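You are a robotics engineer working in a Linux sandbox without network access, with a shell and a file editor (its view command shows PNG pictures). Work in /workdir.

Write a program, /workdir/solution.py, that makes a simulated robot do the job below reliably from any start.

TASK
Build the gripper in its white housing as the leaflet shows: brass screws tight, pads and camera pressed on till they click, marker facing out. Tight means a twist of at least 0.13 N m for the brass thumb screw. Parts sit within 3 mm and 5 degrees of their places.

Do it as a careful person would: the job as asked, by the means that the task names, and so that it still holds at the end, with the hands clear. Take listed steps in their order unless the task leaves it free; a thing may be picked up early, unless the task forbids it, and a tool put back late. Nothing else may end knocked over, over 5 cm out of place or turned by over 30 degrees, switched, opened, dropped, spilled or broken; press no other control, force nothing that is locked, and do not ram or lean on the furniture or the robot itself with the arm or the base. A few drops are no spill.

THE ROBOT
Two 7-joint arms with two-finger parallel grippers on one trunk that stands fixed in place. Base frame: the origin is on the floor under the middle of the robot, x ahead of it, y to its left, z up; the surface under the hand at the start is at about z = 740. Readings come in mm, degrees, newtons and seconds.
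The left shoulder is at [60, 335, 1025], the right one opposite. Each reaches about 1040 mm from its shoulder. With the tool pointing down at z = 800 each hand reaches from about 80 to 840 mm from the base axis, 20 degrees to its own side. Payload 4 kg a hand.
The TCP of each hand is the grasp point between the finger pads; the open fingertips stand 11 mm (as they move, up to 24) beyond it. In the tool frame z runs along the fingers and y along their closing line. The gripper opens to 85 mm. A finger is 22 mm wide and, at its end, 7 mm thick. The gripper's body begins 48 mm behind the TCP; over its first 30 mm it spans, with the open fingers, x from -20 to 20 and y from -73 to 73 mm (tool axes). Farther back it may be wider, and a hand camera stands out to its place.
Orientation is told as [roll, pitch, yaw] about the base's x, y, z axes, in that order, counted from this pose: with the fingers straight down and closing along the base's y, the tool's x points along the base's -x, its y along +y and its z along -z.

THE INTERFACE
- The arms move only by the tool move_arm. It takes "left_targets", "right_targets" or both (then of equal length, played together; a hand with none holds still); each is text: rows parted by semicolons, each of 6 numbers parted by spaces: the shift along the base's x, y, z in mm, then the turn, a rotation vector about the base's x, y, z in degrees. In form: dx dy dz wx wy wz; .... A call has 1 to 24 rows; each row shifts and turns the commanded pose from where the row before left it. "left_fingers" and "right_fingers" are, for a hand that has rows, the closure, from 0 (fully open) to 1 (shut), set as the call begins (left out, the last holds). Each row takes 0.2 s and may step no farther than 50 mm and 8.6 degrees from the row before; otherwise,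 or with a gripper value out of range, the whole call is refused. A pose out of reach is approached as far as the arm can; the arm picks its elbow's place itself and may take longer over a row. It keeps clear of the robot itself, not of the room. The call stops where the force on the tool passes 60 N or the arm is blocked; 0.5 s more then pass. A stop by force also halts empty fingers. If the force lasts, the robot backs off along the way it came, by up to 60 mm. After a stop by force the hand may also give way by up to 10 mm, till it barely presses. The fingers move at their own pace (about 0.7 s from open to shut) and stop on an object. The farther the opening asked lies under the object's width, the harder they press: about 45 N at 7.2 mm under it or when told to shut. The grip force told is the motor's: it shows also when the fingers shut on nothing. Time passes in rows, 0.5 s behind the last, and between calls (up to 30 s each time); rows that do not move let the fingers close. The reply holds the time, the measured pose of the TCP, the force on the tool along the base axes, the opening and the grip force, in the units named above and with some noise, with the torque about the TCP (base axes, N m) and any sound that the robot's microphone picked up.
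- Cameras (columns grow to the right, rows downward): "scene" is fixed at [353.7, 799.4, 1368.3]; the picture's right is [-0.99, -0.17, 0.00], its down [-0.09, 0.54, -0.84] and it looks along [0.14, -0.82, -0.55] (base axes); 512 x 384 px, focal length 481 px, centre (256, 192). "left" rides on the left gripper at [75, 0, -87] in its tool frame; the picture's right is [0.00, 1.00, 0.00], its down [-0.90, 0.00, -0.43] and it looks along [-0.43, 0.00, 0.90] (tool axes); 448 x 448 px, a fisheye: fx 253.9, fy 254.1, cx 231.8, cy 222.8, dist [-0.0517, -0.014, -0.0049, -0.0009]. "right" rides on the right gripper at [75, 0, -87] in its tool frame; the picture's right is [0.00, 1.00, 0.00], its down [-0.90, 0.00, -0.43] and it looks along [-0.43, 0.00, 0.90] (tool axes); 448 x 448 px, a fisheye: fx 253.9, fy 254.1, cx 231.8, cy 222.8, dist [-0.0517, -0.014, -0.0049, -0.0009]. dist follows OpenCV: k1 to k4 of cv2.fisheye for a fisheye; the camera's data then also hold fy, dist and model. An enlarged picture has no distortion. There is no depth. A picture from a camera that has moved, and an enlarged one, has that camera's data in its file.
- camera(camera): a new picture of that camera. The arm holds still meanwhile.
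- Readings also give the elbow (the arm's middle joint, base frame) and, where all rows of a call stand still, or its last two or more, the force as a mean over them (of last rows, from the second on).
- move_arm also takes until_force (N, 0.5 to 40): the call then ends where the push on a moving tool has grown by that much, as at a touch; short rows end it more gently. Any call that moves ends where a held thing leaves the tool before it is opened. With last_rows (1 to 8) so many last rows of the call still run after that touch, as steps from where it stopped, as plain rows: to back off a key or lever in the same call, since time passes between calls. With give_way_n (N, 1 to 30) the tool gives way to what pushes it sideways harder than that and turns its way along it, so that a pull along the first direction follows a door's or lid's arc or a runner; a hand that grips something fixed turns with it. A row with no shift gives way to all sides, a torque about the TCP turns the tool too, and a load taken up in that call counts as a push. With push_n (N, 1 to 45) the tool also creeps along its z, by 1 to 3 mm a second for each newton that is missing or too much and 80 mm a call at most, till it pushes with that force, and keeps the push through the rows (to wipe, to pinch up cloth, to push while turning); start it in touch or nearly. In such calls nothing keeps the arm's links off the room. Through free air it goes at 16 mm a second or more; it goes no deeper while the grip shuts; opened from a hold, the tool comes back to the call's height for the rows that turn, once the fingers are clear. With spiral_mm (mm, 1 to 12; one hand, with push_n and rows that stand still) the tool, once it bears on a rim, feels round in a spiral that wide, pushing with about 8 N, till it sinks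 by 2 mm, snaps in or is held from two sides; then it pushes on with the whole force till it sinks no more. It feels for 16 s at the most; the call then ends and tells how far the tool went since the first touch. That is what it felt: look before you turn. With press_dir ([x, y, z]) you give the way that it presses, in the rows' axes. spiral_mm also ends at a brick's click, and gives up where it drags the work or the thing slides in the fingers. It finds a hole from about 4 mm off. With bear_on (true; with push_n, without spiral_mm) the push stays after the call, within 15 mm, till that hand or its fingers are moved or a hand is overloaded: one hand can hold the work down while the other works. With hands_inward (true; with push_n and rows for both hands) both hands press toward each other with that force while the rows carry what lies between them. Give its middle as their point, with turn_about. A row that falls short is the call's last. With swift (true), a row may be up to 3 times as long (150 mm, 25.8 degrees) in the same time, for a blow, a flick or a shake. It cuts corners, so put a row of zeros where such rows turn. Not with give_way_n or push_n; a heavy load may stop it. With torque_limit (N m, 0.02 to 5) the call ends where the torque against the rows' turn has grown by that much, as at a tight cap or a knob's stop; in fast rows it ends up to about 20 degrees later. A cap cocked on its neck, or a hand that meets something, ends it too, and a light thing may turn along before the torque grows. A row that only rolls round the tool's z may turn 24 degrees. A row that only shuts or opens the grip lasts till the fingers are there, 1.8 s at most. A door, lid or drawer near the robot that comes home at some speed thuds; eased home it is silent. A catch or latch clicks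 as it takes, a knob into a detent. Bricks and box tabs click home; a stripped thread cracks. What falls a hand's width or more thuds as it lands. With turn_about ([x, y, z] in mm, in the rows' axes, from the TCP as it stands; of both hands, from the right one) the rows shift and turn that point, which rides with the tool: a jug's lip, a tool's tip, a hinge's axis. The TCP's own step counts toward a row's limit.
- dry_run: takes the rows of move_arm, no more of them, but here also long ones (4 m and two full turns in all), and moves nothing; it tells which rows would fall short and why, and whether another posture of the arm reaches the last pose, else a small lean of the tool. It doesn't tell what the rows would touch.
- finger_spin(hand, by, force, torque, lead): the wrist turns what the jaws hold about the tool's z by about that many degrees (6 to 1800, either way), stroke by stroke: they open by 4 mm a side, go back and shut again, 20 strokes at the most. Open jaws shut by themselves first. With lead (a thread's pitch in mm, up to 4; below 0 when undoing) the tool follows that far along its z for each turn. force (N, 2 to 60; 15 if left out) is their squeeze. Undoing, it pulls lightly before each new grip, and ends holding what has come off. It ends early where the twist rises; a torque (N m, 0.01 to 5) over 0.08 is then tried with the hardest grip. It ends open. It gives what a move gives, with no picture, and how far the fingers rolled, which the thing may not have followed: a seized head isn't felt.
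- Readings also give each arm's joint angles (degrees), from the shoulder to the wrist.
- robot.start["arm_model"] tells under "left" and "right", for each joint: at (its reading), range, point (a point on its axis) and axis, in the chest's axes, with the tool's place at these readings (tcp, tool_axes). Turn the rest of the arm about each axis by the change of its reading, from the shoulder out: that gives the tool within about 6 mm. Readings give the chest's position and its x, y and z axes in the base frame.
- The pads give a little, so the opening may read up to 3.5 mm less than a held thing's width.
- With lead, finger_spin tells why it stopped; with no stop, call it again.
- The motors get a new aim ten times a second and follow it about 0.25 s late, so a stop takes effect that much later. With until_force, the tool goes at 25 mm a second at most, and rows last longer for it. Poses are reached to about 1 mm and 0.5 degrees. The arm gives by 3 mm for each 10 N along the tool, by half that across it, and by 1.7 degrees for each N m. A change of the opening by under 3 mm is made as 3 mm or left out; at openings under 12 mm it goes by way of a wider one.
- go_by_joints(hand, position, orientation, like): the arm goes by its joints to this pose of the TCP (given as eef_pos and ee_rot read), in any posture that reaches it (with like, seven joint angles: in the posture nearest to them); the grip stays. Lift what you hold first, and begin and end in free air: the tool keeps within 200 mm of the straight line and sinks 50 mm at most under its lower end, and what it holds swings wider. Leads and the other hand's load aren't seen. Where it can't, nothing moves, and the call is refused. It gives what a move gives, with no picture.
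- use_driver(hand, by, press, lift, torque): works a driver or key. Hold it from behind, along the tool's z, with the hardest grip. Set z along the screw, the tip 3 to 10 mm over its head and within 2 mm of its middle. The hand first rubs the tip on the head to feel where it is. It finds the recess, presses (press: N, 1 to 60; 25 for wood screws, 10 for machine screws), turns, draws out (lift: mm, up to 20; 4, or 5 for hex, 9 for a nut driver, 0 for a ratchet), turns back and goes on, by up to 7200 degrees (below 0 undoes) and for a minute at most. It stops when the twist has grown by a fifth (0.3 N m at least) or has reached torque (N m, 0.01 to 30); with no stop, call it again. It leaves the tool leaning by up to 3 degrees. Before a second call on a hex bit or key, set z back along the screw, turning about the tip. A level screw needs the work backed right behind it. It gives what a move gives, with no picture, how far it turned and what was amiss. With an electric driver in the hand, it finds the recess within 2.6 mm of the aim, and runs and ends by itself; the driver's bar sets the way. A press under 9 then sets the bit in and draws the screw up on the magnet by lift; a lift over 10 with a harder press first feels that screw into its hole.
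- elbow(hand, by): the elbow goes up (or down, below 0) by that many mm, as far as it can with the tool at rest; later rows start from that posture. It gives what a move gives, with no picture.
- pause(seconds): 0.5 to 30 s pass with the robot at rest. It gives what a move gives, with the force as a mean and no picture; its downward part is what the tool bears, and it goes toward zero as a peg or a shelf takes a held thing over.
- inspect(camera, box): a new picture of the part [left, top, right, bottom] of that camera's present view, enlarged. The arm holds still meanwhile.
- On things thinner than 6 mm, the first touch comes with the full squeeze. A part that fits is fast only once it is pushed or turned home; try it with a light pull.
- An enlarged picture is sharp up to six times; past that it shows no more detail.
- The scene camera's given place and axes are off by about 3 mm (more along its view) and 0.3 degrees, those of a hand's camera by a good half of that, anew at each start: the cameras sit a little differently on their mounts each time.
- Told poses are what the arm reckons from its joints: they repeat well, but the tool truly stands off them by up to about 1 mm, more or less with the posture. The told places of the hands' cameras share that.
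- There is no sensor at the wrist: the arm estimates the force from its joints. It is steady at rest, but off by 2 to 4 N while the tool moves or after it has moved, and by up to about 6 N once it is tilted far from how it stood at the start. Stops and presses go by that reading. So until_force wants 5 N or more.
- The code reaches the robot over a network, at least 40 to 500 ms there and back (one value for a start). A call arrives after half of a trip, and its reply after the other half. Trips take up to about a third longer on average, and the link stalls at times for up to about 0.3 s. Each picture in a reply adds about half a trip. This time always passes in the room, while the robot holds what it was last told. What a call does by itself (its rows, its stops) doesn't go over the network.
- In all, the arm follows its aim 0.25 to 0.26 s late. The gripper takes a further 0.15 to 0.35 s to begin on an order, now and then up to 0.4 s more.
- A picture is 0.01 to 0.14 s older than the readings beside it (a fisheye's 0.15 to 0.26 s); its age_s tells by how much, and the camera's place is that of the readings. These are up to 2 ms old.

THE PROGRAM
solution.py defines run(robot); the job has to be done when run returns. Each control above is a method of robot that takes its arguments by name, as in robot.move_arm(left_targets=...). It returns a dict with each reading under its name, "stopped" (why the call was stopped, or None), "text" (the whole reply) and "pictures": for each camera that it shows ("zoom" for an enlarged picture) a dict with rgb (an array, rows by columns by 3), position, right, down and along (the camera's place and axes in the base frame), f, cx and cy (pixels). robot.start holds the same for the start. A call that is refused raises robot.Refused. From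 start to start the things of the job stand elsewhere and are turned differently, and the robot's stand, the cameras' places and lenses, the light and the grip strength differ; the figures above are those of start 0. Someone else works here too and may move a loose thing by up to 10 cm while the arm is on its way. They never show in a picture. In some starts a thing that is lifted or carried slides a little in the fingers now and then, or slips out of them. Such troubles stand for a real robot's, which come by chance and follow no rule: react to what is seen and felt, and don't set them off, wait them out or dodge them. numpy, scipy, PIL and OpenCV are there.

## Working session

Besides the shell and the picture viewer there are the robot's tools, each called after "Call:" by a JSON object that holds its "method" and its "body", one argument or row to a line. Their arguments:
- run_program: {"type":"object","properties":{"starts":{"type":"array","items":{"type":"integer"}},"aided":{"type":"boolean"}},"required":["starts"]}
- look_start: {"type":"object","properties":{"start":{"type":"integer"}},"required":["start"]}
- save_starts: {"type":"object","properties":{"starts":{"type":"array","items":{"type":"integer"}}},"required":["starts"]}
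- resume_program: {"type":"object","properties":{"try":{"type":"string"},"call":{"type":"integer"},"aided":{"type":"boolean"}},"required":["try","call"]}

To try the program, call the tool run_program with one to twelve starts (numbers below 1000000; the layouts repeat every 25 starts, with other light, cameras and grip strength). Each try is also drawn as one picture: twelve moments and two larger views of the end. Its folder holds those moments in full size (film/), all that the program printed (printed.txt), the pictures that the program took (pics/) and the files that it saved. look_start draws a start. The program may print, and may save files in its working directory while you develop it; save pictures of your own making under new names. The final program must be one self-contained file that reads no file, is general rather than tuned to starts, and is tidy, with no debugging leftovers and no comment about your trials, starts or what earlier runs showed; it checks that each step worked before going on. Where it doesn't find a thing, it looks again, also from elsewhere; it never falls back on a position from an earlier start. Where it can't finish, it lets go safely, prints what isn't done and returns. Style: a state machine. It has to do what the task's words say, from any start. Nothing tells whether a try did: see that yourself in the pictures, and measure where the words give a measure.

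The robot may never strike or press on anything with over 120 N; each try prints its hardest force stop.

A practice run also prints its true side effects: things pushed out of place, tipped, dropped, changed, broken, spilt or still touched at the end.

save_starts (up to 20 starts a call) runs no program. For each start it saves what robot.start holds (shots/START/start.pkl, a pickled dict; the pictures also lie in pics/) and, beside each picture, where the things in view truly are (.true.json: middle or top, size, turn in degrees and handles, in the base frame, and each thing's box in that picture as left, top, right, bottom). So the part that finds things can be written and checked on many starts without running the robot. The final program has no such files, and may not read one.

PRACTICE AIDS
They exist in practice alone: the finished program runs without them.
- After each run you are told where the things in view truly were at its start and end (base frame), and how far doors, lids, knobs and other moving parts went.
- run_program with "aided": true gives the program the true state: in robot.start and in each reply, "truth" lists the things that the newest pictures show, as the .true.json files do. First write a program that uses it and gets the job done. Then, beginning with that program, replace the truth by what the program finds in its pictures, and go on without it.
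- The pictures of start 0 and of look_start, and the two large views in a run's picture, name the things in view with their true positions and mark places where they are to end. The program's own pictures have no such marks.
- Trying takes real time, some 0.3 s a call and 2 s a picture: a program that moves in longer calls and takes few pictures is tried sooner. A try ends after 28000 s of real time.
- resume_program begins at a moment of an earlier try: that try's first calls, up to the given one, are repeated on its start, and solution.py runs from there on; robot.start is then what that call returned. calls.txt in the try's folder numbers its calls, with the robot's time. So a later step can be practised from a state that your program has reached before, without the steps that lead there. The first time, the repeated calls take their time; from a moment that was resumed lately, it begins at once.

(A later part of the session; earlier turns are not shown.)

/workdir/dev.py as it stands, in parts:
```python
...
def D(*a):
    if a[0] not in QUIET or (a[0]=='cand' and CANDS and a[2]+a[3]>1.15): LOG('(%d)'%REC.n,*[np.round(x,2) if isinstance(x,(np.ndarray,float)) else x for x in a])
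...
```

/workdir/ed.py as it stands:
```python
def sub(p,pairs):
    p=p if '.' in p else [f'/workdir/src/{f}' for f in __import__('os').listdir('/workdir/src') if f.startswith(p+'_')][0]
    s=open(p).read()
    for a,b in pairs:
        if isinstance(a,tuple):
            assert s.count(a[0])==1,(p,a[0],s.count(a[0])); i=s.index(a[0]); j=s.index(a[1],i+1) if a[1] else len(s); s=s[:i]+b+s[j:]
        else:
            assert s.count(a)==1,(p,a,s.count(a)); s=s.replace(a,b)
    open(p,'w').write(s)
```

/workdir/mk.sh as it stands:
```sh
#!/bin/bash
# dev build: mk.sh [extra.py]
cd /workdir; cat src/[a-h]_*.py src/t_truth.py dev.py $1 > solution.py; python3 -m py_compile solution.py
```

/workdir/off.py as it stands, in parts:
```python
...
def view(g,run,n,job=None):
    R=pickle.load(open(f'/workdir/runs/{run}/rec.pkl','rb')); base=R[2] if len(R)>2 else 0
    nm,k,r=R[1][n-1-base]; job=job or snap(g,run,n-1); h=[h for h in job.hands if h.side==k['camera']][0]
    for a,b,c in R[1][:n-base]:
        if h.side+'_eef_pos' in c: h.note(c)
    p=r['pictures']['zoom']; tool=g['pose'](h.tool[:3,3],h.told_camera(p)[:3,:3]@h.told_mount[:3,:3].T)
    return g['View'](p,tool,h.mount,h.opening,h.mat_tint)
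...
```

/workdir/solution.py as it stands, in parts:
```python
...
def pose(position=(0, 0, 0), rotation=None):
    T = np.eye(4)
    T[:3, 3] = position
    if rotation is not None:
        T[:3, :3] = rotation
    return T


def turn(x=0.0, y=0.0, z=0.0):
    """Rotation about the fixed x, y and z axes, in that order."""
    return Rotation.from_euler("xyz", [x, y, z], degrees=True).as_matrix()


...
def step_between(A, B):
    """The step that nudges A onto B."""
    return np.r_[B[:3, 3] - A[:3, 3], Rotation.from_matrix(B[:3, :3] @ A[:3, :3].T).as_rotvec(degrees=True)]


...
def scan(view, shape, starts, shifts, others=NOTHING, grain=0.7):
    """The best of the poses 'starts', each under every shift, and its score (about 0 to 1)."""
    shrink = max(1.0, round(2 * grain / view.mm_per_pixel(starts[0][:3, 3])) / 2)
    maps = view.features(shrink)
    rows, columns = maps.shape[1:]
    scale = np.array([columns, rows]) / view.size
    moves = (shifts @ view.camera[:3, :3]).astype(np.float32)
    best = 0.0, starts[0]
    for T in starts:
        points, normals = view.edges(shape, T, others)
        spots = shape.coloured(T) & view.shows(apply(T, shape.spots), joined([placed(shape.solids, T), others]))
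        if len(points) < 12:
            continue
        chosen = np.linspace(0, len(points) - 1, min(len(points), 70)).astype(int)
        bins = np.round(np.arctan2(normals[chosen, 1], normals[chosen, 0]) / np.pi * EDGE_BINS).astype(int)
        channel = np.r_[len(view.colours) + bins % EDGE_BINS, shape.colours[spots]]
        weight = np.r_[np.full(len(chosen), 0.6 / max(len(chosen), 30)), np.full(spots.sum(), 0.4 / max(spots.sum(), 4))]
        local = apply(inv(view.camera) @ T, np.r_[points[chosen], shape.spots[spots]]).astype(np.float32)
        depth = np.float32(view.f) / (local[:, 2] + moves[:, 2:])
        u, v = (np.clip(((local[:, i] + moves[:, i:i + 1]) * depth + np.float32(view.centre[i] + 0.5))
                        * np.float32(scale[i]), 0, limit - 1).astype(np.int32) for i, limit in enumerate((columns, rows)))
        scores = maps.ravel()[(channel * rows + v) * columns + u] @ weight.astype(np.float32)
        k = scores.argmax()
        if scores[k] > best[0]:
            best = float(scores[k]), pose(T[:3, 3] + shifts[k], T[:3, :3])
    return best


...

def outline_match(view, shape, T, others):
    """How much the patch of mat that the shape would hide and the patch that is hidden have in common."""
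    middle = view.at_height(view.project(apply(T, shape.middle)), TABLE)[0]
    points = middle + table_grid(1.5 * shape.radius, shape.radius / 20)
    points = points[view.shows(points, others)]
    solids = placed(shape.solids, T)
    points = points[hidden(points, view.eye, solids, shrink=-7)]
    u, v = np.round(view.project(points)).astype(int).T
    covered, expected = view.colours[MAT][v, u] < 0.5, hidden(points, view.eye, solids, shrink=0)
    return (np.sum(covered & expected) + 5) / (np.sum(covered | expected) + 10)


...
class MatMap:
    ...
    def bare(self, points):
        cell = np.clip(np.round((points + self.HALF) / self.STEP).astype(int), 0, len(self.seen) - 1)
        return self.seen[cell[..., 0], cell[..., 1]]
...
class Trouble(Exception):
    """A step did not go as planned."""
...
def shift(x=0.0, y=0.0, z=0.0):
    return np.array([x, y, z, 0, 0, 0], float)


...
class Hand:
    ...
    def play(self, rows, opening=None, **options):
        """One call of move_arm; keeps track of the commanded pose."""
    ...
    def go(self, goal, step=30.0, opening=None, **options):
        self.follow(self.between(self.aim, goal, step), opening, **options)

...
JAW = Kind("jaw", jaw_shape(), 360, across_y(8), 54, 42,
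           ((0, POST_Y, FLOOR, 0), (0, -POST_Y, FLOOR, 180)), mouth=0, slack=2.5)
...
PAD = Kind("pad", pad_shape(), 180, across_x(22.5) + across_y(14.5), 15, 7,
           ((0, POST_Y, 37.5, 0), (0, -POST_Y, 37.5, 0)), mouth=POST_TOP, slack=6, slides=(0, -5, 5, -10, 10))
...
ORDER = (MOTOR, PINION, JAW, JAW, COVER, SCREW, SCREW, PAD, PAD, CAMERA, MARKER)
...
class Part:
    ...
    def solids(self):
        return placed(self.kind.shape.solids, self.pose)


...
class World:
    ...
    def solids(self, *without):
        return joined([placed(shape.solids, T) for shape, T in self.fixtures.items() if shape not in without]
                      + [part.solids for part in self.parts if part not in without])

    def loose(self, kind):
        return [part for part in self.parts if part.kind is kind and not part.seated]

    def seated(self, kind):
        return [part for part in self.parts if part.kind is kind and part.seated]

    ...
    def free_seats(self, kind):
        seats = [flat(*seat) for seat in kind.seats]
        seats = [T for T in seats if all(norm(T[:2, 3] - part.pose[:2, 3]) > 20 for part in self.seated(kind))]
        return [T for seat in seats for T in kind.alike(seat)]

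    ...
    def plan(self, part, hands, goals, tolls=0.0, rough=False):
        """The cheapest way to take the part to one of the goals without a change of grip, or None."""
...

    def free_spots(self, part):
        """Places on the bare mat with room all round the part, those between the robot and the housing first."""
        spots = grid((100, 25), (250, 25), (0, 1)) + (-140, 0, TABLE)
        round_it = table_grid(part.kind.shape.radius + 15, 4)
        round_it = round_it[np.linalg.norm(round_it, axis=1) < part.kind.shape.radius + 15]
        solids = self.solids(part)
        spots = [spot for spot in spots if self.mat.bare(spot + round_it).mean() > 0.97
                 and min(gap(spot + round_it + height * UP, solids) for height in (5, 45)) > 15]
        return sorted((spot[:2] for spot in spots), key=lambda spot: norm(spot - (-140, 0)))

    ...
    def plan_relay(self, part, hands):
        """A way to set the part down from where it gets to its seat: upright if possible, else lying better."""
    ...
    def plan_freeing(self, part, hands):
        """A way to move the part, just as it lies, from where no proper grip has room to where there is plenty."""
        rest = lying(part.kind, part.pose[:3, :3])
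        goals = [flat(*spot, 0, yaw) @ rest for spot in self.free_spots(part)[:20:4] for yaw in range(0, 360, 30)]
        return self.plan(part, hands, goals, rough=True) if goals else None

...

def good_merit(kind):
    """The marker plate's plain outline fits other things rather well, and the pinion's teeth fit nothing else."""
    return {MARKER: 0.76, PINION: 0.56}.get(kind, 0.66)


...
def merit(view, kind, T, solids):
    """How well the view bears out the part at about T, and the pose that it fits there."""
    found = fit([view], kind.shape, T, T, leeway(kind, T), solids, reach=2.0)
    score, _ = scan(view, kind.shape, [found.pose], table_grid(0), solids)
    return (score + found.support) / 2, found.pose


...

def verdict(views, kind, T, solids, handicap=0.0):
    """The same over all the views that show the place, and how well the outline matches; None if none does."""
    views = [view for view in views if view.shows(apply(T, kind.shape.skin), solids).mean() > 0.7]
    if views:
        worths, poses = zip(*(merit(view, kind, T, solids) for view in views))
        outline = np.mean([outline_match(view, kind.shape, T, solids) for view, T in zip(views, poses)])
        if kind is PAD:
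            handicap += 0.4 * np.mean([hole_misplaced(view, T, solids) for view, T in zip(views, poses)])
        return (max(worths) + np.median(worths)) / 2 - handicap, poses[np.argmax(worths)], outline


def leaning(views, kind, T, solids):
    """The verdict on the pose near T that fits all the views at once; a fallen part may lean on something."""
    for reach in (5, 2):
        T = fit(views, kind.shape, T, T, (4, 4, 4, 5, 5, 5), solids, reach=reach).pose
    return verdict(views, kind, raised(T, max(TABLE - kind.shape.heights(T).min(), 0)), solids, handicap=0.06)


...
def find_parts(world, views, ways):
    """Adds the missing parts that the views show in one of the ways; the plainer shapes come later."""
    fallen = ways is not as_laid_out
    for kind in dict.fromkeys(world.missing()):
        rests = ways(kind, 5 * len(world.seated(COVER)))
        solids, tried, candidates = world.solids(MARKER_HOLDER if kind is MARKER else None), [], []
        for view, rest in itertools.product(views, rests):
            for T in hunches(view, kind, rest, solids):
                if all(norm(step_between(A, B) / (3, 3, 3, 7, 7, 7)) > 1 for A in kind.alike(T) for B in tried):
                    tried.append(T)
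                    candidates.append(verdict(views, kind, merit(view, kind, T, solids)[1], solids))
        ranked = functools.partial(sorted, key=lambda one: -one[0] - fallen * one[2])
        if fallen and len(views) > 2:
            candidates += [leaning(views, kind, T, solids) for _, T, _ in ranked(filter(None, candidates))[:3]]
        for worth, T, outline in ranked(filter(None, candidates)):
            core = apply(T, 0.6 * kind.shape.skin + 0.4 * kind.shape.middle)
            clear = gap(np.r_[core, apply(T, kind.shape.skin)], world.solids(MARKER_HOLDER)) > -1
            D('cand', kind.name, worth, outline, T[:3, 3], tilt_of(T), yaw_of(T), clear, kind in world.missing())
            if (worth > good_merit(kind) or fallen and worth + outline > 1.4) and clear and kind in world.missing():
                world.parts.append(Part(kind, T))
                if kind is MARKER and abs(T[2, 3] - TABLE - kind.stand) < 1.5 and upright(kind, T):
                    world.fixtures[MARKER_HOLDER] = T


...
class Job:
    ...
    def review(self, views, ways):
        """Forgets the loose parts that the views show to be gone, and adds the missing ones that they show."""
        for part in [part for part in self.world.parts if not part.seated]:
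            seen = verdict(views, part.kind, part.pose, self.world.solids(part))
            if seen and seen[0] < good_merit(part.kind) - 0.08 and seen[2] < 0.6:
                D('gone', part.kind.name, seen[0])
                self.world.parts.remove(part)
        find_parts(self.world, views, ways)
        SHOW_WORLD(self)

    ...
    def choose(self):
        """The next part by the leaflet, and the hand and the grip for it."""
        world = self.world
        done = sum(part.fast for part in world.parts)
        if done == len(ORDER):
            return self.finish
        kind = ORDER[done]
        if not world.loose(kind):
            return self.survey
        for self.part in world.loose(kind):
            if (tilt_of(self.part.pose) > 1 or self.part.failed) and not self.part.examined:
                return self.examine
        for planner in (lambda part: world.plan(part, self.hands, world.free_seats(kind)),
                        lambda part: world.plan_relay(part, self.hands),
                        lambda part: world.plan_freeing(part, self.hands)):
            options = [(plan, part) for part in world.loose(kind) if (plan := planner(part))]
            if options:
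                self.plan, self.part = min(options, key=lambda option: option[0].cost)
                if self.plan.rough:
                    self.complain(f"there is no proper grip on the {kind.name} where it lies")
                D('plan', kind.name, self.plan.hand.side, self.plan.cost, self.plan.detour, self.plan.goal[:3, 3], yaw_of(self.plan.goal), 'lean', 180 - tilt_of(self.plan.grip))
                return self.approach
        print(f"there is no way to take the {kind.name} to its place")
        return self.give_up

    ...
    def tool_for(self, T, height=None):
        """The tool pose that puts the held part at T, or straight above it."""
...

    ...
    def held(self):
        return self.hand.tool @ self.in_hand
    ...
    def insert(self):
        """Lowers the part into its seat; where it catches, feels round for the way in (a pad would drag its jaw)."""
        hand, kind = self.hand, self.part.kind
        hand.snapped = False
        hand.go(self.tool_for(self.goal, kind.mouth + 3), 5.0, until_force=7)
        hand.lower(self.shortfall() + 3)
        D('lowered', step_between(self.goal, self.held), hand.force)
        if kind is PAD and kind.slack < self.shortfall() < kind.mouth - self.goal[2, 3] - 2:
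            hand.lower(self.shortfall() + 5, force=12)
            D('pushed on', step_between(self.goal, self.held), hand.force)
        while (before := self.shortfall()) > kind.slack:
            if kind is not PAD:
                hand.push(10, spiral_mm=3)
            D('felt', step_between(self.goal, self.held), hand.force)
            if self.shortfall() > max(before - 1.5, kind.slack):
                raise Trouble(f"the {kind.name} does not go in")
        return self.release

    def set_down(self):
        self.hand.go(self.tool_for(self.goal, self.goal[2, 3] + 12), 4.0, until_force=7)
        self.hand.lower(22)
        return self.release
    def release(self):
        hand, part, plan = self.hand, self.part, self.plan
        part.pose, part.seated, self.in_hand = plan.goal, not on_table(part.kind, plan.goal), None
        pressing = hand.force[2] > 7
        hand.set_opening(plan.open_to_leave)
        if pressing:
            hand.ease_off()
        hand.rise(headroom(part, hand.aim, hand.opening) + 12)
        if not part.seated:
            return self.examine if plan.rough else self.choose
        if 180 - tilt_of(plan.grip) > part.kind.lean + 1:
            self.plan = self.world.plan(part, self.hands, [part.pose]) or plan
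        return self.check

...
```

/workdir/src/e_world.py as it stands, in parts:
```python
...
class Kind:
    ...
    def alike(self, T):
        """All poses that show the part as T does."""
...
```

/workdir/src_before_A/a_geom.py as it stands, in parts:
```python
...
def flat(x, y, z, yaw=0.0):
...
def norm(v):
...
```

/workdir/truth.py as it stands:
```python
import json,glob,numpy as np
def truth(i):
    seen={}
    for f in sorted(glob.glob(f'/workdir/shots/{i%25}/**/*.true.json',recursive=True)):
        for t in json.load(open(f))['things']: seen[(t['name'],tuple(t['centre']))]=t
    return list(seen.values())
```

```bash
cd /workdir; cat src/b_shapes.py
```

```text
# ----------------------------------------------------------------------------------------------
# Shapes: what a thing looks like (edges, coloured spots) and the room that it takes (solids).
# ----------------------------------------------------------------------------------------------

MAT, LIGHT, DARK, ORANGE, BRASS = range(5)
SIDES = (-1, 1)


def box_solid(xs, ys, zs):
    """A convex solid is 14 rows (n, d), with n.p <= d inside."""
    low, high = np.sort([xs, ys, zs], axis=1).T
    planes = np.r_[np.c_[np.eye(3), high], np.c_[-np.eye(3), -low]]
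    return planes[np.arange(14) % 6]


def box_skin(xs, ys, zs, step):
    """Points all over the faces of a box."""
    axes = [np.linspace(a, b, int(np.ceil(abs(b - a) / step)) + 1) for a, b in (xs, ys, zs)]
    grid = np.stack(np.meshgrid(*axes, indexing="ij"), axis=-1)
    skin = np.ones(grid.shape[:3], bool)
    skin[1:-1, 1:-1, 1:-1] = False
    return grid[skin]


def placed(solids, T):
    normals = solids[..., :3] @ T[:3, :3].T
    return np.concatenate([normals, (solids[..., 3] + normals @ T[:3, 3])[..., None]], axis=-1)


def joined(solids):
    return np.concatenate([np.zeros((0, 14, 4)), *solids])


def hidden(points, eye, solids, shrink=0.15):
    """Which of the points one of the solids hides from the eye."""
    if len(points) and len(solids) > 6:
        middle = points.mean(axis=0)
        radii = np.linspace(np.linalg.norm(points - middle, axis=1).max(), 0, 24) + norm(eye - middle) / 40
        distances = (solids[..., :3] @ np.linspace(middle, eye, 24).T - solids[..., 3:]).max(axis=1)
        solids = solids[(distances < radii).any(axis=1)]
    if not len(points) or not len(solids):
        return np.zeros(len(points), bool)
    planes = solids.reshape(-1, 4)
    outside = points @ planes[:, :3].T - planes[:, 3] + shrink
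    rate = (eye - points) @ planes[:, :3].T
    rate[np.abs(rate) < 1e-9] = 1e-9
    crossing = -outside / rate
    enter = np.where(rate < 0, crossing, 0).reshape(len(points), -1, 14).max(axis=2)
    leave = np.where(rate > 0, crossing, 1).reshape(len(points), -1, 14).min(axis=2)
    return (np.maximum(enter, 0) < leave).any(axis=1)


def gap(points, solids):
    """The least distance from the points to the solids; near corners it comes out too small."""
    middle = points.mean(axis=0)
    radius = np.linalg.norm(points - middle, axis=1).max()
    least = 50.0
    for solid in solids[(solids[..., :3] @ middle - solids[..., 3]).max(axis=1) < radius + least]:
        least = min(least, (solid[:, :3] @ points.T - solid[:, 3:]).max(axis=0).min())
    return least


class Shape:
    def __init__(self, step):
        self.step = step
        self.points, self.directions = np.zeros((0, 3)), np.zeros((0, 3))
        self.standing = None        # the edge points after this many count only where the thing has fallen
        self.spots, self.colours, self.shine = np.zeros((0, 3)), np.zeros(0, int), np.zeros((0, 3))
        self.solids, self.skin = joined([]), np.zeros((0, 3))
        self.rods = []

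    @property
    def middle(self):
        return (self.skin.min(axis=0) + self.skin.max(axis=0)) / 2

    @property
    def radius(self):
        return np.linalg.norm(self.skin - self.middle, axis=1).max()

    def heights(self, T):
        return apply(T, self.skin)[:, 2]

    def line(self, a, b):
        a, b = np.array(a, float), np.array(b, float)
        count = max(3, int(norm(b - a) / self.step))
        self.points = np.r_[self.points, np.linspace(a, b, count + 2)[1:-1]]
        self.directions = np.r_[self.directions, np.tile(unit(b - a), (count, 1))]

    def rectangle(self, xs, ys, z, corner=0.0):
        (x0, x1), (y0, y1) = sorted(xs), sorted(ys)
        for y in ys:
            self.line((x0 + corner, y, z), (x1 - corner, y, z))
        for x in xs:
            self.line((x, y0 + corner, z), (x, y1 - corner, z))

    def uprights(self, xs, ys, zs):
        for x, y in itertools.product(xs, ys):
            self.line((x, y, zs[0]), (x, y, zs[1]))

    def circle(self, x, y, z, radius):
        angles = np.linspace(0, 2 * np.pi, max(10, int(2 * np.pi * radius / self.step)), endpoint=False)
        outward = np.c_[np.cos(angles), np.sin(angles), 0 * angles]
        self.points = np.r_[self.points, (x, y, z) + radius * outward]
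        self.directions = np.r_[self.directions, np.cross(UP, outward)]

    def underside(self):
        self.standing = len(self.points)

    def paint(self, colour, xs, ys, zs, shine=(0, 0, 0)):
        """Bright metal mirrors the mat, and shows its own colour only while its normal 'shine' points up."""
        spots = np.array(list(itertools.product(xs, ys, zs)), float)
        self.spots, self.shine = np.r_[self.spots, spots], np.r_[self.shine, np.tile(shine, (len(spots), 1))]
        self.colours = np.r_[self.colours, np.full(len(spots), colour)]

    def paint_ring(self, colour, radius, z):
        for angle in np.radians(np.arange(0, 360, 45)):
            self.paint(colour, [radius * np.cos(angle)], [radius * np.sin(angle)], [z])

    def box(self, xs, ys, zs):
        self.solids = np.r_[self.solids, [box_solid(xs, ys, zs)]]
        self.skin = np.r_[self.skin, box_skin(xs, ys, zs, 5.0)]

    def rod(self, radius, zs, outline=True):
        """A cylinder round the z axis."""
        angles = np.radians(np.arange(0, 360, 30))
        outward = np.c_[np.cos(angles), np.sin(angles), 0 * angles]
        planes = np.r_[np.c_[outward, np.full(12, 0.966 * radius)], [[0, 0, 1, zs[1]], [0, 0, -1, -zs[0]]]]
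        self.solids = np.r_[self.solids, [planes]]
        self.skin = np.r_[self.skin, radius * outward + zs[0] * UP, radius * outward + zs[1] * UP]
        if outline:
            self.rods.append((radius, zs))

    def coloured(self, T):
        return ~self.shine.any(axis=1) | (self.shine @ T[2, :3] > 0.7)

    def edges(self, T, eye):
        """Edge points and their directions, with the outlines that the rods show to this eye."""
        count = self.standing if tilt_of(T) < 45 else None
        points, directions = [self.points[:count]], [self.directions[:count]]
        across = unit(np.cross(UP, apply(inv(T), eye)))
        for (radius, zs), side in itertools.product(self.rods, SIDES):
            heights = np.arange(zs[0] + 1, zs[1] - 0.9, self.step)
            points.append(side * radius * across + heights[:, None] * UP)
            directions.append(np.tile(UP, (len(heights), 1)))
        return np.concatenate(points), np.concatenate(directions)


def span(half):
    return -half, half


TABLE = -78.5
FLOOR = -10.5
POST_Y = 36.0
POST_TOP = FLOOR + 66
SCREW_Y = 72.0
TRAY_X = 44.0
SLOT_X = -36.0


def housing_shape():
    """The origin is the middle of its top face; the marker's slot is on -x, the camera's tray on +x."""
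    s = Shape(3.0)
    s.rectangle(span(29), span(82), 0, corner=5)
    s.rectangle(span(25), span(46), 0)
    s.rectangle(span(14.55), span(14.55), FLOOR)
    s.line((-43, -26.5, -24), (-43, 26.5, -24))
    s.box(span(29), span(82), (-50, -43))
    s.box(span(45), span(46), (TABLE, -68))
    s.box((-43, -29), span(26.5), (-42, -24))
    s.box((29, 58.5), span(24.4), (-20, -8))
    for k in SIDES:
        s.circle(0, k * SCREW_Y, 0, 2.4)
        s.line((-43, k * 26.5, -24), (-30, k * 26.5, -24))
        s.line((31, k * 24.4, -8), (58, k * 24.4, -8))
        s.box(span(29), (k * 14.55, k * 82), (-50, FLOOR))
        s.box((k * 14.55, k * 29), span(82), (-50, FLOOR))
        s.box(span(29), (k * 46, k * 82), (-50, 0))
        s.box((k * 25, k * 29), span(82), (-50, 0))
        s.box(span(10), (k * 16.5, k * 21.5), (FLOOR - 1, -1))
    s.paint(LIGHT, (-22, 0, 22), (-77, -62, -52, 52, 62, 77), [0])
    s.paint(DARK, (38, 50), (-15, 0, 15), [-8])
    s.paint(DARK, [-40], (-15, 0, 15), [-24])
    return s


def motor_shape():
    s = Shape(2.0)
    s.rectangle(span(13.7), span(13.7), 31.8, corner=1)
    s.rectangle(span(14), span(14), 26.8, corner=1)
    s.rectangle(span(14), span(14), 2, corner=1)
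    s.uprights(span(14), span(14), (4, 26))
    s.circle(0, 0, 49, 3.5)
    for x, y in itertools.product(span(10.5), span(10.5)):
        s.circle(x, y, 32, 1.6)
    s.underside()
    s.rectangle(span(12), span(12), 0, corner=1)
    s.box(span(14), span(14), (0, 26.8))
    s.box(span(13.7), span(13.7), (0, 31.8))
    s.rod(4, (31, 48.5), outline=False)
    s.paint(LIGHT, (-11, -6, 6, 11), (-5.5, 5.5), [32], UP)
    s.paint(LIGHT, (-5.5, 5.5), (-11, 11), [32], UP)
    s.paint(LIGHT, [-14], (-9, -3, 3, 9), [29.3], (-1, 0, 0))
    s.paint(DARK, span(14), (-7, 7), [15])
    s.paint(DARK, (-7, 7), span(14), [15])
    s.paint(DARK, span(6), span(6), [0])
    return s


def pinion_shape():
    s = Shape(1.5)
    s.circle(0, 0, 21, 7.55)
    s.circle(0, 0, 21, 4.24)
    for angle, k in itertools.product(range(0, 360, 30), SIDES):
        s.line(turn(z=angle) @ (10, k * 0.55, 10), turn(z=angle) @ (13.5, k * 0.27, 10))
    s.underside()
    s.circle(0, 0, 0, 4.24)
    s.circle(0, 0, 10, 8.2)
    for angle in range(0, 360, 30):
        s.line(turn(z=angle) @ (14, 0, 0), turn(z=angle) @ (14, 0, 10))
        s.line(turn(z=angle) @ (10, 0, 0), turn(z=angle) @ (13.5, 0, 0))
    s.rod(8, (0, 20.5), outline=False)
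    s.rod(14, (0, 9.9), outline=False)
    s.paint_ring(BRASS, 6, 21)
    s.paint_ring(BRASS, 9.5, 10)
    s.paint_ring(BRASS, 7, 0)
    s.paint(DARK, span(1), span(1), [21])
    return s


def jaw_shape():
    """The origin is under the post; the rack runs from there along -y, on the -x side."""
    s = Shape(2.0)
    s.line((-24.6, -58, 10), (-24.6, 4, 10))
    s.line((-24.6, -58, 10), (-14.7, -58, 10))
    s.line((-24.6, 4, 10), (-8, 4, 10))
    s.line((-14.7, -4, 10), (-8, -4, 10))
    s.uprights(span(8), span(3.95), (12, 62))
    s.rectangle(span(6.8), span(2.8), 66)
    for tooth in -51.8 + 2 * np.pi * np.arange(8):
        s.line((-14.7, tooth + 1, 10), (-14.7, tooth + 4, 10))
        for k in SIDES:
            s.line((-14.7, tooth + k * 0.65, 10), (-10.3, tooth + k * 0.35, 10))
    s.underside()
    sole = ((-14.7, -58), (-24.6, -58), (-24.6, 4), (8, 4), (8, -4), (-14.7, -4))
    for a, b in zip(sole, sole[1:]):
        s.line((*a, 0), (*b, 0))
        s.line((*a, 0), (*a, 10))
    s.line((-14.7, -58, 0), (-14.7, -53, 0))
    s.box((-24.6, -14.7), (-58, 4), (0, 10))
    s.box((-15, 8), span(4), (0, 10))
    s.box(span(8), span(3.95), (0, 64.5))
    s.paint(LIGHT, (-22, -17.5), np.linspace(-54, 0, 7), [10], UP)
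    s.paint(LIGHT, (-3, 3), [0], [66], UP)
    s.paint(LIGHT, span(5), [-4], np.linspace(4, 60, 6), (0, -1, 0))
    s.paint(LIGHT, (-22, -17.5), [-58], (3, 7), (0, -1, 0))
    s.paint(LIGHT, [-24.6], np.linspace(-54, 0, 6), [5], (-1, 0, 0))
    for k in SIDES:
        s.paint(LIGHT, [k * 8], [0], np.linspace(15, 60, 6), (k, 0, 0))
    return s


def cover_shape():
    s = Shape(3.0)
    s.rectangle(span(29), span(82), 5, corner=5)
    s.circle(0, 0, 5, 8.5)
    for k in SIDES:
        s.circle(0, k * SCREW_Y, 5, 2.75)
        s.circle(-k * 18, k * 56, 5, 2.1)
        s.rectangle(span(8.75), (k * 21.6, k * 46.4), 5)
        s.box((k * 8.75, k * 29), span(82), (0, 5))
        s.box(span(29), (k * 46.4, k * 82), (0, 5))
    s.paint(DARK, (-23, -14, 14, 23), (-75, -45, -15, 15, 45, 75), [5])
    return s


def screw_shape():
    s = Shape(1.2)
    s.circle(0, 0, 25.6, 8.55)
    s.circle(0, 0, 16, 8.9)
    s.circle(0, 0, 10, 5)
    s.rod(8.9, (16, 25.3))
    s.rod(5, (10, 16))
    s.rod(2.4, (1, 10))
    s.rod(1.3, (0, 1), outline=False)
    s.paint_ring(BRASS, 8.9, 21)
    s.paint_ring(BRASS, 2.4, 5)
    s.paint_ring(BRASS, 6.5, 26)
    s.paint(BRASS, span(1.5), span(1.5), [26])
    return s


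def pad_shape():
    s = Shape(1.5)
    s.rectangle(span(11.25), span(7.25), 22, corner=1)
    s.rectangle(span(11.25), span(7.25), 0.3, corner=1)
    s.uprights(span(11.25), span(7.25), (1, 19))
    s.box(span(11.25), span(7.25), (0, 22))
    s.paint(ORANGE, (-8, 0, 8), (-4, 0, 4), [22])
    s.paint(ORANGE, span(11.25), span(3), (5, 15))
    s.paint(ORANGE, span(6), span(7.25), (5, 15))
    return s


def camera_shape():
    s = Shape(2.0)
    s.rectangle(span(11), span(21), 25, corner=1)
    s.rectangle(span(11), span(21), 0.5, corner=1)
    s.uprights(span(11), span(21), (3, 23))
    for k in SIDES:
        s.circle(0, k * 11, 26, 3.92)
        s.circle(0, k * 11, 25.8, 5.8)
        s.paint(LIGHT, span(3.45), k * 11 + np.array(span(3.45)), [26])
    s.box(span(11), span(21), (0, 25))
    s.paint(DARK, span(8), (-18, -6, 6, 18), [25])
    s.paint(DARK, [0], [0], [25])
    s.paint(DARK, span(11), span(12), [12])
    return s


MARKER_MIDDLE, MARKER_HALF = 37.15, 17.56


def marker_shape():
    """The printed face looks along -x."""
    s = Shape(2.0)
    s.rectangle(span(4), span(23), 60)
    s.rectangle(span(4), span(23), 0)
    s.uprights(span(4), span(23), (1, 59))
    for k in SIDES:
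        edge = MARKER_MIDDLE + k * MARKER_HALF
        s.line((-4.15, -MARKER_HALF, edge), (-4.15, MARKER_HALF, edge))
        s.line((-4.15, k * MARKER_HALF, MARKER_MIDDLE - MARKER_HALF), (-4.15, k * MARKER_HALF, MARKER_MIDDLE + MARKER_HALF))
    s.box(span(4), span(23), (0, 60))
    s.paint(LIGHT, span(1.5), np.linspace(-20, 20, 6), [60])
    s.paint(DARK, [-4.15], span(15), MARKER_MIDDLE + np.array([-15, 0, 15]))
    s.paint(LIGHT, [4], span(15), MARKER_MIDDLE + np.array([-15, 0, 15]))
    return s


def marker_holder_shape():
    """The origin is that of the marker plate that stands in it."""
    s = Shape(3.0)
    s.box(span(16), span(30), (-4, 0))
    s.box(span(7.5), span(26.5), (-4, 10))
    return s


LEAFLET_HALF, LEAFLET_LEAN = 210.0, 30.0


def leaflet_shape():
    """The origin is the middle of its lower edge; z runs up the sheet, and the print looks along -x."""
    s = Shape(8.0)
    s.box((0, 150), span(LEAFLET_HALF), (0, 310))
    return s


def tip_reach(opening):
    """How far the fingertips stand beyond the TCP."""
    return float(np.interp(opening, (0, 17, 34, 47, 60, 73, 85), (23.8, 24.0, 22.8, 21.2, 18.7, 15.0, 10.6)))


def finger_boxes(opening):
    """The fingers' ends in the tool frame."""
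    tip, inner = tip_reach(opening), opening / 2
    return [box for k in SIDES for box in ((span(11), (k * inner, k * (inner + 7.3)), (tip - 38, tip)),
                                           (span(7.5), (k * (inner + 7), k * (inner + 13.5)), (tip - 42, tip - 4)))]


def finger_solids(opening):
    """What of the hand may stand in its own camera's way."""
    tip, inner = tip_reach(opening), opening / 2
    links = [box for k in SIDES for box in ((span(19.5), (k * (inner + 1), k * (inner + 14)), (-50, tip - 39)),
                                            (span(14), (k * (inner + 7), k * (inner + 32)), (-50, tip - 43)))]
    return np.array([box_solid(*box) for box in finger_boxes(opening) + links + [(span(20), span(74), (-92, -48))]])


@functools.lru_cache(maxsize=None)
def gripper_skin(opening):
    """Points all over the hand: fingers, their links, the body, the camera and the wrist."""
    tip, inner = tip_reach(opening), opening / 2
    swing = np.radians(39 - 46 * opening / 85)
    knuckle, elbow = (inner + 7.5, tip - 44.5), (inner + 25.5, tip - 51)
    crank = (30.6 + 31.7 * np.cos(swing), -84 + 31.7 * np.sin(swing))
    ring = 6.5 * np.array([(np.cos(a), np.sin(a)) for a in np.radians(np.arange(0, 360, 45))])
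    points = [box_skin(*box, 7.0) for box in finger_boxes(opening)]
    for a, b, half in (((13.2, -78), knuckle, 19.5), (knuckle, elbow, 14), (elbow, crank, 14), (crank, (30.6, -84), 14)):
        outline = (np.linspace(a, b, 2 + int(norm(np.subtract(a, b)) / 9))[:, None] + ring).reshape(-1, 2)
        points += [np.c_[np.full(len(outline), x), outline * (k, 1)] for x in (-half, 0, half) for k in SIDES]
    body = [(span(20), span(40), (-80, -62)), (span(42), span(42), (-300, -78)), ((-56, -25), span(18), (-120, -82)),
            ((55, 98), span(16), (-120, -78)), ((40, 98), span(46), (-168, -128))]
    return np.concatenate(points + [box_skin(*box, 14.0) for box in body])
```

```bash
cd /workdir; cp -r src src_before_B; cat > /tmp/e1.py <<'EOF'
from ed import sub
sub('h', [
("""        kind = ORDER[done]
        if not world.loose(kind):
            return self.survey
""", """        for part in world.parts:
            if part.seated and not part.fast:
                self.part, self.plan = part, world.plan(part, self.hands, [part.pose]) or self.plan
                return self.check
        kind = ORDER[done]
        if not world.loose(kind):
            return self.survey
"""),
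("""        for planner in (lambda part: world.plan(part, self.hands, world.free_seats(kind)),
                        lambda part: world.plan_relay(part, self.hands),
                        lambda part: world.plan_freeing(part, self.hands)):
            options = [(plan, part) for part in world.loose(kind) if (plan := planner(part))]
""", """        planners = [world.plan_seating, world.plan_relay]
        hemmed_in = all(len(part.failed) > 1 for part in world.loose(kind))
        planners.insert(0 if hemmed_in else 2, world.plan_freeing)
        for planner in planners:
            options = [(plan, part) for part in world.loose(kind) if (plan := planner(part, self.hands))]
"""),
("""                raise Trouble(f"the {kind.name} does not go in")
        return self.release
""", """                raise Trouble(f"the {kind.name} does not go in")
        if kind is JAW and abs(dragged := self.goal[1, 3] - self.held[1, 3]) > 0.8:
            hand.play([shift(y=dragged / 4)] * 4)
            D('slid back', step_between(self.goal, self.held), hand.force)
        return self.release
"""),
("""        hand.snapped = False
        hand.go(self.tool_for(self.goal, kind.mouth + 3), 5.0, until_force=7)
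""", """        hand.snapped = False
        if kind is JAW:
            for other in self.world.seated(JAW):
                other.fast = False      # the pinion may carry it along
        hand.go(self.tool_for(self.goal, kind.mouth + 3), 5.0, until_force=7)
"""),
("""        if not part.seated:
            return self.examine if plan.rough else self.choose
""", """        if plan.rough:
            part.failed.clear()
            return self.examine
        if not part.seated:
            return self.choose
"""),
("seen = verdict(views, part.kind, part.pose, self.world.solids(part))", "seen = verdict(views, part.kind, part.pose, self.world.solids(part), self.world.mat)"),
])
sub('e', [
("""    def free_spots(self, part):
""", """    def plan_seating(self, part, hands):
        return self.plan(part, hands, self.free_seats(part.kind))

    def free_spots(self, part):
"""),
])
sub('g', [
("def verdict(views, kind, T, solids, handicap=0.0):", "def verdict(views, kind, T, solids, mat, handicap=0.0):"),
("outline_match(view, kind.shape, T, solids) for", "outline_match(view, kind.shape, T, solids, mat) for"),
("def leaning(views, kind, T, solids):", "def leaning(views, kind, T, solids, mat):"),
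("min(), 0)), solids, handicap=0.06)", "min(), 0)), solids, mat, handicap=0.06)"),
("merit(view, kind, T, solids)[1], solids))", "merit(view, kind, T, solids)[1], solids, world.mat))"),
("""        if fallen and len(views) > 2:
            candidates += [leaning(views, kind, T, solids) for _, T, _ in ranked(filter(None, candidates))[:3]]
""", """        if fallen and kind is PAD:
            candidates += [verdict(views, kind, T @ roll, solids, world.mat)
                           for _, T, _ in ranked(filter(None, candidates))[:3] for roll in PAD_ROLLS]
        if fallen and len(views) > 2:
            candidates += [leaning(views, kind, T, solids, world.mat) for _, T, _ in ranked(filter(None, candidates))[:3]]
"""),
("""

def good_merit(kind):""", """
# Turned by these, a pad shows the same outline, with its hole in another face.
PAD_ROLLS = [pose(PAD.shape.middle, turn(y=angle)) @ pose(-PAD.shape.middle) for angle in (90, 180, 270)]


def good_merit(kind):"""),
])
sub('c', [
("depth = np.float32(view.f) / (local[:, 2] + moves[:, 2:])", "depth = np.float32(view.f) / np.maximum(local[:, 2] + moves[:, 2:], np.float32(1))"),
('''def outline_match(view, shape, T, others):
    """How much the patch of mat that the shape would hide and the patch that is hidden have in common."""
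''', '''def outline_match(view, shape, T, others, mat):
    """How much the patch of mat that the shape would hide and the patch that is hidden have in common.

    Beside tape and the like, the match is better told from only the places that have been seen as bare mat.
    """
'''),
("""    return (np.sum(covered & expected) + 5) / (np.sum(covered | expected) + 10)
""", """    return max((np.sum(covered & expected & counts) + 5) / (np.sum((covered | expected) & counts) + 10)
               for counts in (True, mat.bare(points) > 0.5))
"""),
])
EOF
PYTHONPATH=. python3 /tmp/e1.py; grep -n "verdict(\|leaning(\|outline_match(" src/*.py *.py | grep -v "^solution.py" | head -30; cat t13.py; cat off.py; cat dev.py
```

```text
src/c_vision.py:213:def outline_match(view, shape, T, others, mat):
src/g_search.py:81:def verdict(views, kind, T, solids, mat, handicap=0.0):
src/g_search.py:86:        outline = np.mean([outline_match(view, kind.shape, T, solids, mat) for view, T in zip(views, poses)])
src/g_search.py:92:def leaning(views, kind, T, solids, mat):
src/g_search.py:96:    return verdict(views, kind, raised(T, max(TABLE - kind.shape.heights(T).min(), 0)), solids, mat, handicap=0.06)
src/g_search.py:124:                    candidates.append(verdict(views, kind, merit(view, kind, T, solids)[1], solids, world.mat))
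src/g_search.py:127:            candidates += [verdict(views, kind, T @ roll, solids, world.mat)
src/g_search.py:130:            candidates += [leaning(views, kind, T, solids, world.mat) for _, T, _ in ranked(filter(None, candidates))[:3]]
src/h_job.py:142:            seen = verdict(views, part.kind, part.pose, self.world.solids(part), self.world.mat)
import off,sys,time,numpy as np,cv2
g=off.prog(); np.set_printoptions(precision=2,suppress=True,linewidth=170)
globals().update({k:v for k,v in g.items() if k[0]!='_' and k!='print'})
run='035_start33'
S=off.pickle.load(open(f'runs/{run}/snaps.pkl','rb')); print([(n,[a for a,b in S[n]]) for n in S if 815<n<845])
job=off.snap(g,run,829,'examine'); W=job.world; W.parts.remove(job.part)
views=[off.view(g,run,n,job) for n in (830,833,836,839)]
L=[]; g['D']=lambda *a:L.append(a)
find_parts(W,views,as_propped)
for a in L[:5]: print(*a)
T=W.parts[-1].pose; W.parts.pop()
F=T@pose((0,0,22),turn(x=180))
for v in views:
    print(unit(apply(inv(T),v.eye)-PAD.shape.middle),hole_misplaced(v,T,W.solids()),hole_misplaced(v,F,W.solids()),merit(v,PAD,T,W.solids())[0],merit(v,PAD,F,W.solids())[0])
import pickle,sys,os,numpy as np
sys.path.insert(0,'/workdir')
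def load_prog(*names):
    src=''.join(open(f'/workdir/src/{n}.py').read() for n in names)
    g={'D':lambda *a:None,'__name__':'__main__'}; exec(compile(src,'prog','exec'),g); return g
def rec(run): return pickle.load(open(f'/workdir/runs/{run}/rec.pkl','rb'))[:2]
class Fake:
    def __init__(s,start): s.start=start
def views(g,run,mounts=None):
    start,log=rec(run); H={h:g['Hand'](Fake(start),h) for h in('left','right')}; out=[]
    for i,(n,k,r) in enumerate(log):
        for h in H.values():
            if h.side+'_eef_pos' in r: h.note(r)
        if n=='inspect' and k['camera'] in H:
            h=H[k['camera']]; p=r['pictures']['zoom']
            tool=g['pose'](h.tool[:3,3],h.told_camera(p)[:3,:3]@h.told_mount[:3,:3].T)
            v=g['View'](p,tool,mounts[h.side] if mounts else h.mount,h.opening,h.mat_tint); h.mat_tint=v.mat_tint; v.side=h.side; v.n=i+1; out.append(v)
    return out
def prog():
    import types
    m=types.ModuleType('prog'); sys.modules['prog']=m; g=m.__dict__
    exec(compile(open('/workdir/solution.py').read(),'/workdir/solution.py','exec'),g); return g
def snap(g,run,n,name=None):
    S=pickle.load(open(f'/workdir/runs/{run}/snaps.pkl','rb'))
    k=max(a for a in S if a<=n); nm,b=[s for s in S[k] if name in(None,s[0])][-1]
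    job=g['Job'].__new__(g['Job']); job.__dict__.update(g['_load'](b)); return job
def view(g,run,n,job=None):
    R=pickle.load(open(f'/workdir/runs/{run}/rec.pkl','rb')); base=R[2] if len(R)>2 else 0
    nm,k,r=R[1][n-1-base]; job=job or snap(g,run,n-1); h=[h for h in job.hands if h.side==k['camera']][0]
    for a,b,c in R[1][:n-base]:
        if h.side+'_eef_pos' in c: h.note(c)
    p=r['pictures']['zoom']; tool=g['pose'](h.tool[:3,3],h.told_camera(p)[:3,:3]@h.told_mount[:3,:3].T)
    return g['View'](p,tool,h.mount,h.opening,h.mat_tint)
def plane(v,T,xs,ys,res=0.06,grid=2):
    import cv2
    a=np.arange(*xs,res); b=np.arange(ys[1],ys[0],-res); A,B=np.meshgrid(a,b)
    uv=v.project(np.stack([A,B,0*A],-1)@T[:3,:3].T+T[:3,3]).astype(np.float32)
    im=cv2.remap(v.rgb,uv[...,0],uv[...,1],cv2.INTER_CUBIC); o=im.copy()
    for t in np.arange(-100,100,grid):
        x=int(round((t-xs[0])/res)); y=int(round((ys[1]-t)/res))
        cv2.line(o,(x,0),(x,2000),(0,255,255),1); cv2.line(o,(0,y),(2000,y),(0,255,255),1)
    im=cv2.addWeighted(im,.8,o,.2,0)
    for t in np.arange(-100,100,grid):
        x=int(round((t-xs[0])/res)); y=int(round((ys[1]-t)/res))
        cv2.putText(im,'%g'%t,(x+1,10),0,.33,(255,255,0)); cv2.putText(im,'%g'%t,(0,y-1),0,.33,(255,255,0))
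    return im
# ======================= DEV HARNESS =======================
import pickle as _pk, time as _time, os as _os, io as _io
class Stop(BaseException): pass
class Recorder:
    def __init__(s,robot,base=0,replay=None):
        s._r=robot; s.Refused=getattr(robot,'Refused',Exception); s.log=[]; s.base=base; s.replay=replay
        s.start=replay[0] if replay else robot.start
    @property
    def n(s): return s.base+len(s.log)
    def __getattr__(s,name):
        def f(**k):
            if s.replay:
                i=s.n-s.replay[2]
                if i>=len(s.replay[1]): raise Stop()
                nm,kk,r=s.replay[1][i]
                if nm!=name: print(f'replay diverged at call {s.n+1}: {nm} vs {name}'); raise Stop()
            else:
                if _time.time()-T0>WATCHDOG: print('WATCHDOG'); raise Stop()
                r=getattr(s._r,name)(**k)
            s.log.append((name,k,r))
            if 'truth' in r: s.truth=r['truth']
            if VERBOSE and name not in('inspect','pause','go_by_joints'):
                tail=[l for l in r['text'].split('\n') if not l.startswith(('left_','right_','chest','clock','left joints','right joints'))]
                h='left' if ('left_targets' in k or k.get('hand')=='left') else 'right'
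                t=' | '.join(tail).replace('the force on the tool changed by as much as was asked; the commanded pose now lies on the row\'s line, as far along as the tool got','touch')
                if (tail and not t.endswith('touch')) or name!='move_arm': LOG('   [%d]'%s.n,name[:6],{a:b for a,b in k.items() if 'targets' not in a},r.get(h+'_eef_pos'),r.get(h+'_force'),r.get(h+'_opening'),t[:330])
            return r
        return f
T0=_time.time(); WATCHDOG=5000; VERBOSE=True; CANDS=False; REC=None; RESUME=None; SNAPS={}; QUIET=('cand','STATE')
def D(*a):
    if a[0] not in QUIET or (a[0]=='cand' and CANDS and a[2]+a[3]>1.15): LOG('(%d)'%REC.n,*[np.round(x,2) if isinstance(x,(np.ndarray,float)) else x for x in a])
_print=print; TO_SCREEN=False
def LOG(*a):
    if TO_SCREEN or REC.replay: _print(*a)
    else:
        with open('log.txt','a') as f: _print(*a,file=f)
def print(*a):
    _print('(%d)'%REC.n,*a)
    if not(TO_SCREEN or REC.replay): LOG('(%d) !!'%REC.n,*a)
def SHOW(view,things,others=None,n=None):
    im=cv2.resize(view.rgb,None,fx=2,fy=2,interpolation=cv2.INTER_CUBIC)
    for shape,T in things:
        pts,_=view.edges(shape,T,NOTHING if others is None else others)
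        for u,v in view.project(apply(T,pts))*2+0.5: cv2.circle(im,(int(u*8),int(v*8)),14,(255,0,255),-1,cv2.LINE_AA,3)
    _os.makedirs('ov',exist_ok=True); cv2.imwrite('ov/%03d.jpg'%(n or REC.n),im[...,::-1])
def HOOK(job): pass
def SHOW_WORLD(job,views=()):
    for i,v in enumerate(views): SHOW(v,[(p.kind.shape,p.pose) for p in job.world.parts if not p.seated],None,REC.n-3*(len(views)-1-i))
    try: P=truth_parts(job.hands[0].frame)
    except Exception: P=[]
    o=[]
    for p in job.world.parts:
        if p.seated: continue
        d=min([norm(q.pose[:2,3]-p.pose[:2,3]) for q in P if q.kind is p.kind],default=-1)
        o.append('%s %.0f,%.0f%s%s'%(p.kind.name[:3],p.pose[0,3],p.pose[1,3],' (off %.0f)'%d if d>3 else '',' tilt %.0f'%tilt_of(p.pose) if tilt_of(p.pose)>1 else ''))
    D('world',' | '.join(o),'missing',[k.name for k in job.world.missing()])
np.set_printoptions(precision=2,suppress=True,linewidth=170)
def _named(): return {k:v for k,v in globals().items() if isinstance(v,(Kind,Shape)) and k.isupper()}
def _dump(job):
    ids={id(v):k for k,v in _named().items()}; ids[id(REC)]='REC'
    class P(_pk.Pickler):
        def persistent_id(s,o):
            if isinstance(o,type) and globals().get(o.__name__) is o: return o.__name__
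            return ids.get(id(o))
    b=_io.BytesIO(); P(b).dump({k:v for k,v in job.__dict__.items() if k!='prepare'}); return b.getvalue()
def _load(b):
    class U(_pk.Unpickler):
        def persistent_load(s,k): return globals()[k]
    return U(_io.BytesIO(b)).load()
def ON_STATE(job,state):
    SNAPS.setdefault(REC.n,[]).append((state.__name__,_dump(job)))
    D('STATE',state.__name__,job.part.kind.name if job.part else '')
def run(robot,replay=None):
    global REC
    t=_time.time(); c=_time.process_time()
    REC=Recorder(robot,RESUME[1] if RESUME else 0,replay)
    try:
        if RESUME:
            snaps=_pk.load(open(f'/workdir/runs/{RESUME[0]}/snaps.pkl','rb'))[RESUME[1]]
            name,b=[s for s in snaps if len(RESUME)<3 or s[0]==RESUME[2]][0]
            job=Job.__new__(Job); job.__dict__.update(FRESH()); job.__dict__.update(_load(b)); job.robot=REC; job.prepare=getattr(job,name); job.run()
        else: Job(REC).run()
    except Stop: print('STOP')
    finally:
        if not replay:
            _pk.dump((REC.start,REC.log,REC.base),open('rec.pkl','wb')); _pk.dump(SNAPS,open('snaps.pkl','wb'))
        print('real %.0f s, cpu %.0f s'%(_time.time()-t,_time.process_time()-c))
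def FRESH(): return {'given_up':False}
```

```bash
cd /workdir; cat > /tmp/e2.py <<'EOF'
from ed import sub
sub('e', [
("""    def free_seats(self, kind):
        seats = [flat(*seat) for seat in kind.seats]
        seats = [T for T in seats if all(norm(T[:2, 3] - part.pose[:2, 3]) > 20 for part in self.seated(kind))]
        return [T for seat in seats for T in kind.alike(seat)]
""", """    def free_seats(self, part):
        twins = [other for other in self.parts if other.kind is part.kind and other is not part]
        seats = [flat(*seat) for seat in part.kind.seats]
        seats = [T for T in seats if all(norm(T[:2, 3] - twin.pose[:2, 3]) > 20 for twin in twins)]
        return [T for seat in seats for T in part.kind.alike(seat)]
"""),
("self.free_seats(part.kind))", "self.free_seats(part))"),
("ends = [(self.free_seats(kind), 0.0)]", "ends = [(self.free_seats(part), 0.0)]"),
])
EOF
PYTHONPATH=. python3 /tmp/e2.py; grep -n "free_seats" *.py src/*.py | grep -v "^solution"; ./mk.sh x.py; timeout 500 python3 t13.py; cat t3.py
```

```text
t12.py:12:    on=[others.plan(Part(kind,G),job.hands,W.free_seats(kind)) for G in goals]
t3.py:30:        part=w.loose(k)[0]; seats=w.free_seats(k); p=w.plan(part,hands,seats); r=''
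t7.py:22:                p=W.plan(part,job.hands,W.free_seats(k)); r=''
t_plan.py:11:        part=w.loose(k)[0]; seats=[A for T in w.free_seats(k) for A in k.alike(T)]
src/e_world.py:250:    def free_seats(self, part):
src/e_world.py:315:        return self.plan(part, hands, self.free_seats(part))
src/e_world.py:349:        ends = [(self.free_seats(part), 0.0)]
[(817, ['carry']), (818, ['bring']), (820, ['align']), (822, ['set_down']), (824, ['release']), (827, ['examine']), (839, ['choose', 'approach']), (844, ['grasp'])]
cand pad 1.010285443915345 0.9431243611538528 [-214.85   35.72  -70.27] 90.02719657835767 3.888882497017035 True True
cand pad 1.0068438215610818 0.9372401000804378 [-214.85   35.7   -70.76] 89.935492513213 3.874049541593392 False False
cand pad 0.9585753496384324 0.9415468058692702 [-214.81   35.8   -70.15] 90.67338430128041 3.874520800045732 False False
cand pad 0.9573127233758061 0.9413476026820192 [-214.81   35.8   -70.14] 90.67805078027143 3.882162514922279 False False
cand pad 0.7952939125893184 0.9395909478171423 [-213.35   13.47  -70.61] 89.9653294791716 -176.17190010008179 False False
[ 0.22  0.81 -0.54] False True 0.9498609609382097 0.9702087062777895
[0.42 0.82 0.39] True False 0.8835343116461629 0.878981969295404
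[-0.51  0.82  0.27] False False 0.9138825716394366 0.8812295412405944
[ 0.  1. -0.] False False 1.0723828673362732 1.0504779028892517
from off import *
import cv2,time
from truth import truth
g=load_prog('a_geom','b_shapes','c_vision','d_hand','e_world','f_calib','g_search','t_truth'); globals().update({k:v for k,v in g.items() if k[0]!='_'})
wrap=lambda a,p:(a+p/2)%p-p/2
np.set_printoptions(precision=2,suppress=True,linewidth=170)
for s in map(int,sys.argv[1:]):
    t0=time.time(); L=[]; g['D']=lambda *a:L.append(a)
    vs=views(g,'010_start%d'%s)[1:]
    c=[t['centre'] for t in truth(s) if t['name']=='cover screw holder'][0]; H=flat(c[0]+30,c[1]+180,818.5)
    for v in vs: v.tool=inv(H)@v.tool; v.camera=inv(H)@v.camera; v.fingers=placed(v.fingers,inv(H))
    P=truth_parts(H,s); w=World()
    for v in vs: w.mat.add(v)
    w.fixtures[LEAFLET]=find_leaflet(w.mat); t1=time.time()
    find_parts(w,vs,as_laid_out)
    def ok(kind,xy,yaw): return any(p.kind is kind and norm(p.pose[:2,3]-xy)<6 and (kind.period in(0,30) or abs(wrap(yaw_of(p.pose)-yaw,kind.period))<8) for p in P)
    K={k.name:k for k in ORDER}
    print(s,'leaflet %.2f'%L[0][1],'found',len(w.parts),'right',sum(ok(p.kind,p.pose[:2,3],yaw_of(p.pose)) for p in w.parts),'%.0f+%.0f s'%(t1-t0,time.time()-t1),end=' ')
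    o=[]
    for k in K.values():
        C=[a for a in L[1:] if a[1]==k.name]
        good=[a for a in C if ok(k,a[4][:2],a[6])]; bad=[a for a in C if not ok(k,a[4][:2],a[6]) and a[7]]
        gv=[max([a[2] for a in good if norm(a[4][:2]-p.pose[:2,3])<6],default=0) for p in P if p.kind is k]
        o.append('%s %.2f/%.2f'%(k.name[:3],min(gv),bad[0][2] if bad else 0))
    print(' '.join(o),flush=True)
    start,_=rec('010_start%d'%s); hands=[Hand(Fake(start),h) for h in('left','right')]
    for h in hands: h.adopt(H)
    out=[]; t0=time.time()
    for k in ORDER:
        part=w.loose(k)[0]; seats=w.free_seats(k); p=w.plan(part,hands,seats); r=''
        if not p:
            p=w.plan_relay(part,hands); r='RELAY%s%s'%(p.hand.side[0],p.goal[:2,3]); part.pose=p.goal; p=w.plan(part,hands,seats)
        out.append('%s %s%s%d%s(%.0f)'%(k.name[:3],r,p.hand.side[0].upper(),round(180-tilt_of(p.grip)),'d%d'%p.detour if p.detour else '',p.cost)); part.pose=p.goal; part.seated=True
    print('   ',' '.join(out),'%.0fs'%(time.time()-t0),flush=True)
```

```bash
cd /workdir; sed -i 's/w.free_seats(k)/w.free_seats(part)/' t3.py; sed -i 's/W.free_seats(k)/W.free_seats(part)/' t7.py; (timeout 280 python3 t3.py 3 > /tmp/t3a.txt 2>&1 &) ; timeout 280 python3 t3.py 9; sleep 5; cat /tmp/t3a.txt; ./mk.sh x.py; cat x.py
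```

```text
9 leaflet 0.96 found 11 right 11 5+51 s mot 0.89/0.50 pin 0.90/0.00 jaw 0.93/0.56 cov 0.80/0.00 scr 0.91/0.53 pad 0.88/0.00 cam 0.92/0.56 mar 0.95/0.69
    mot L0(1) pin L4(2) jaw L4(1) jaw L0(0) cov R0(1) scr R0(0) scr L0(0) pad L0(1) pad R0(0) cam R7(4) mar L0(0) 2s
3 leaflet 1.00 found 11 right 11 5+53 s mot 0.93/0.50 pin 0.86/0.00 jaw 0.93/0.57 cov 0.95/0.00 scr 0.94/0.46 pad 0.94/0.00 cam 0.99/0.57 mar 0.90/0.66
    mot L4(2) pin L7(2) jaw L7(3) jaw L10d-12(5) cov R0(1) scr L0(0) scr R0(0) pad R0(0) pad L0(0) cam L4(1) mar R0(0) 3s
```

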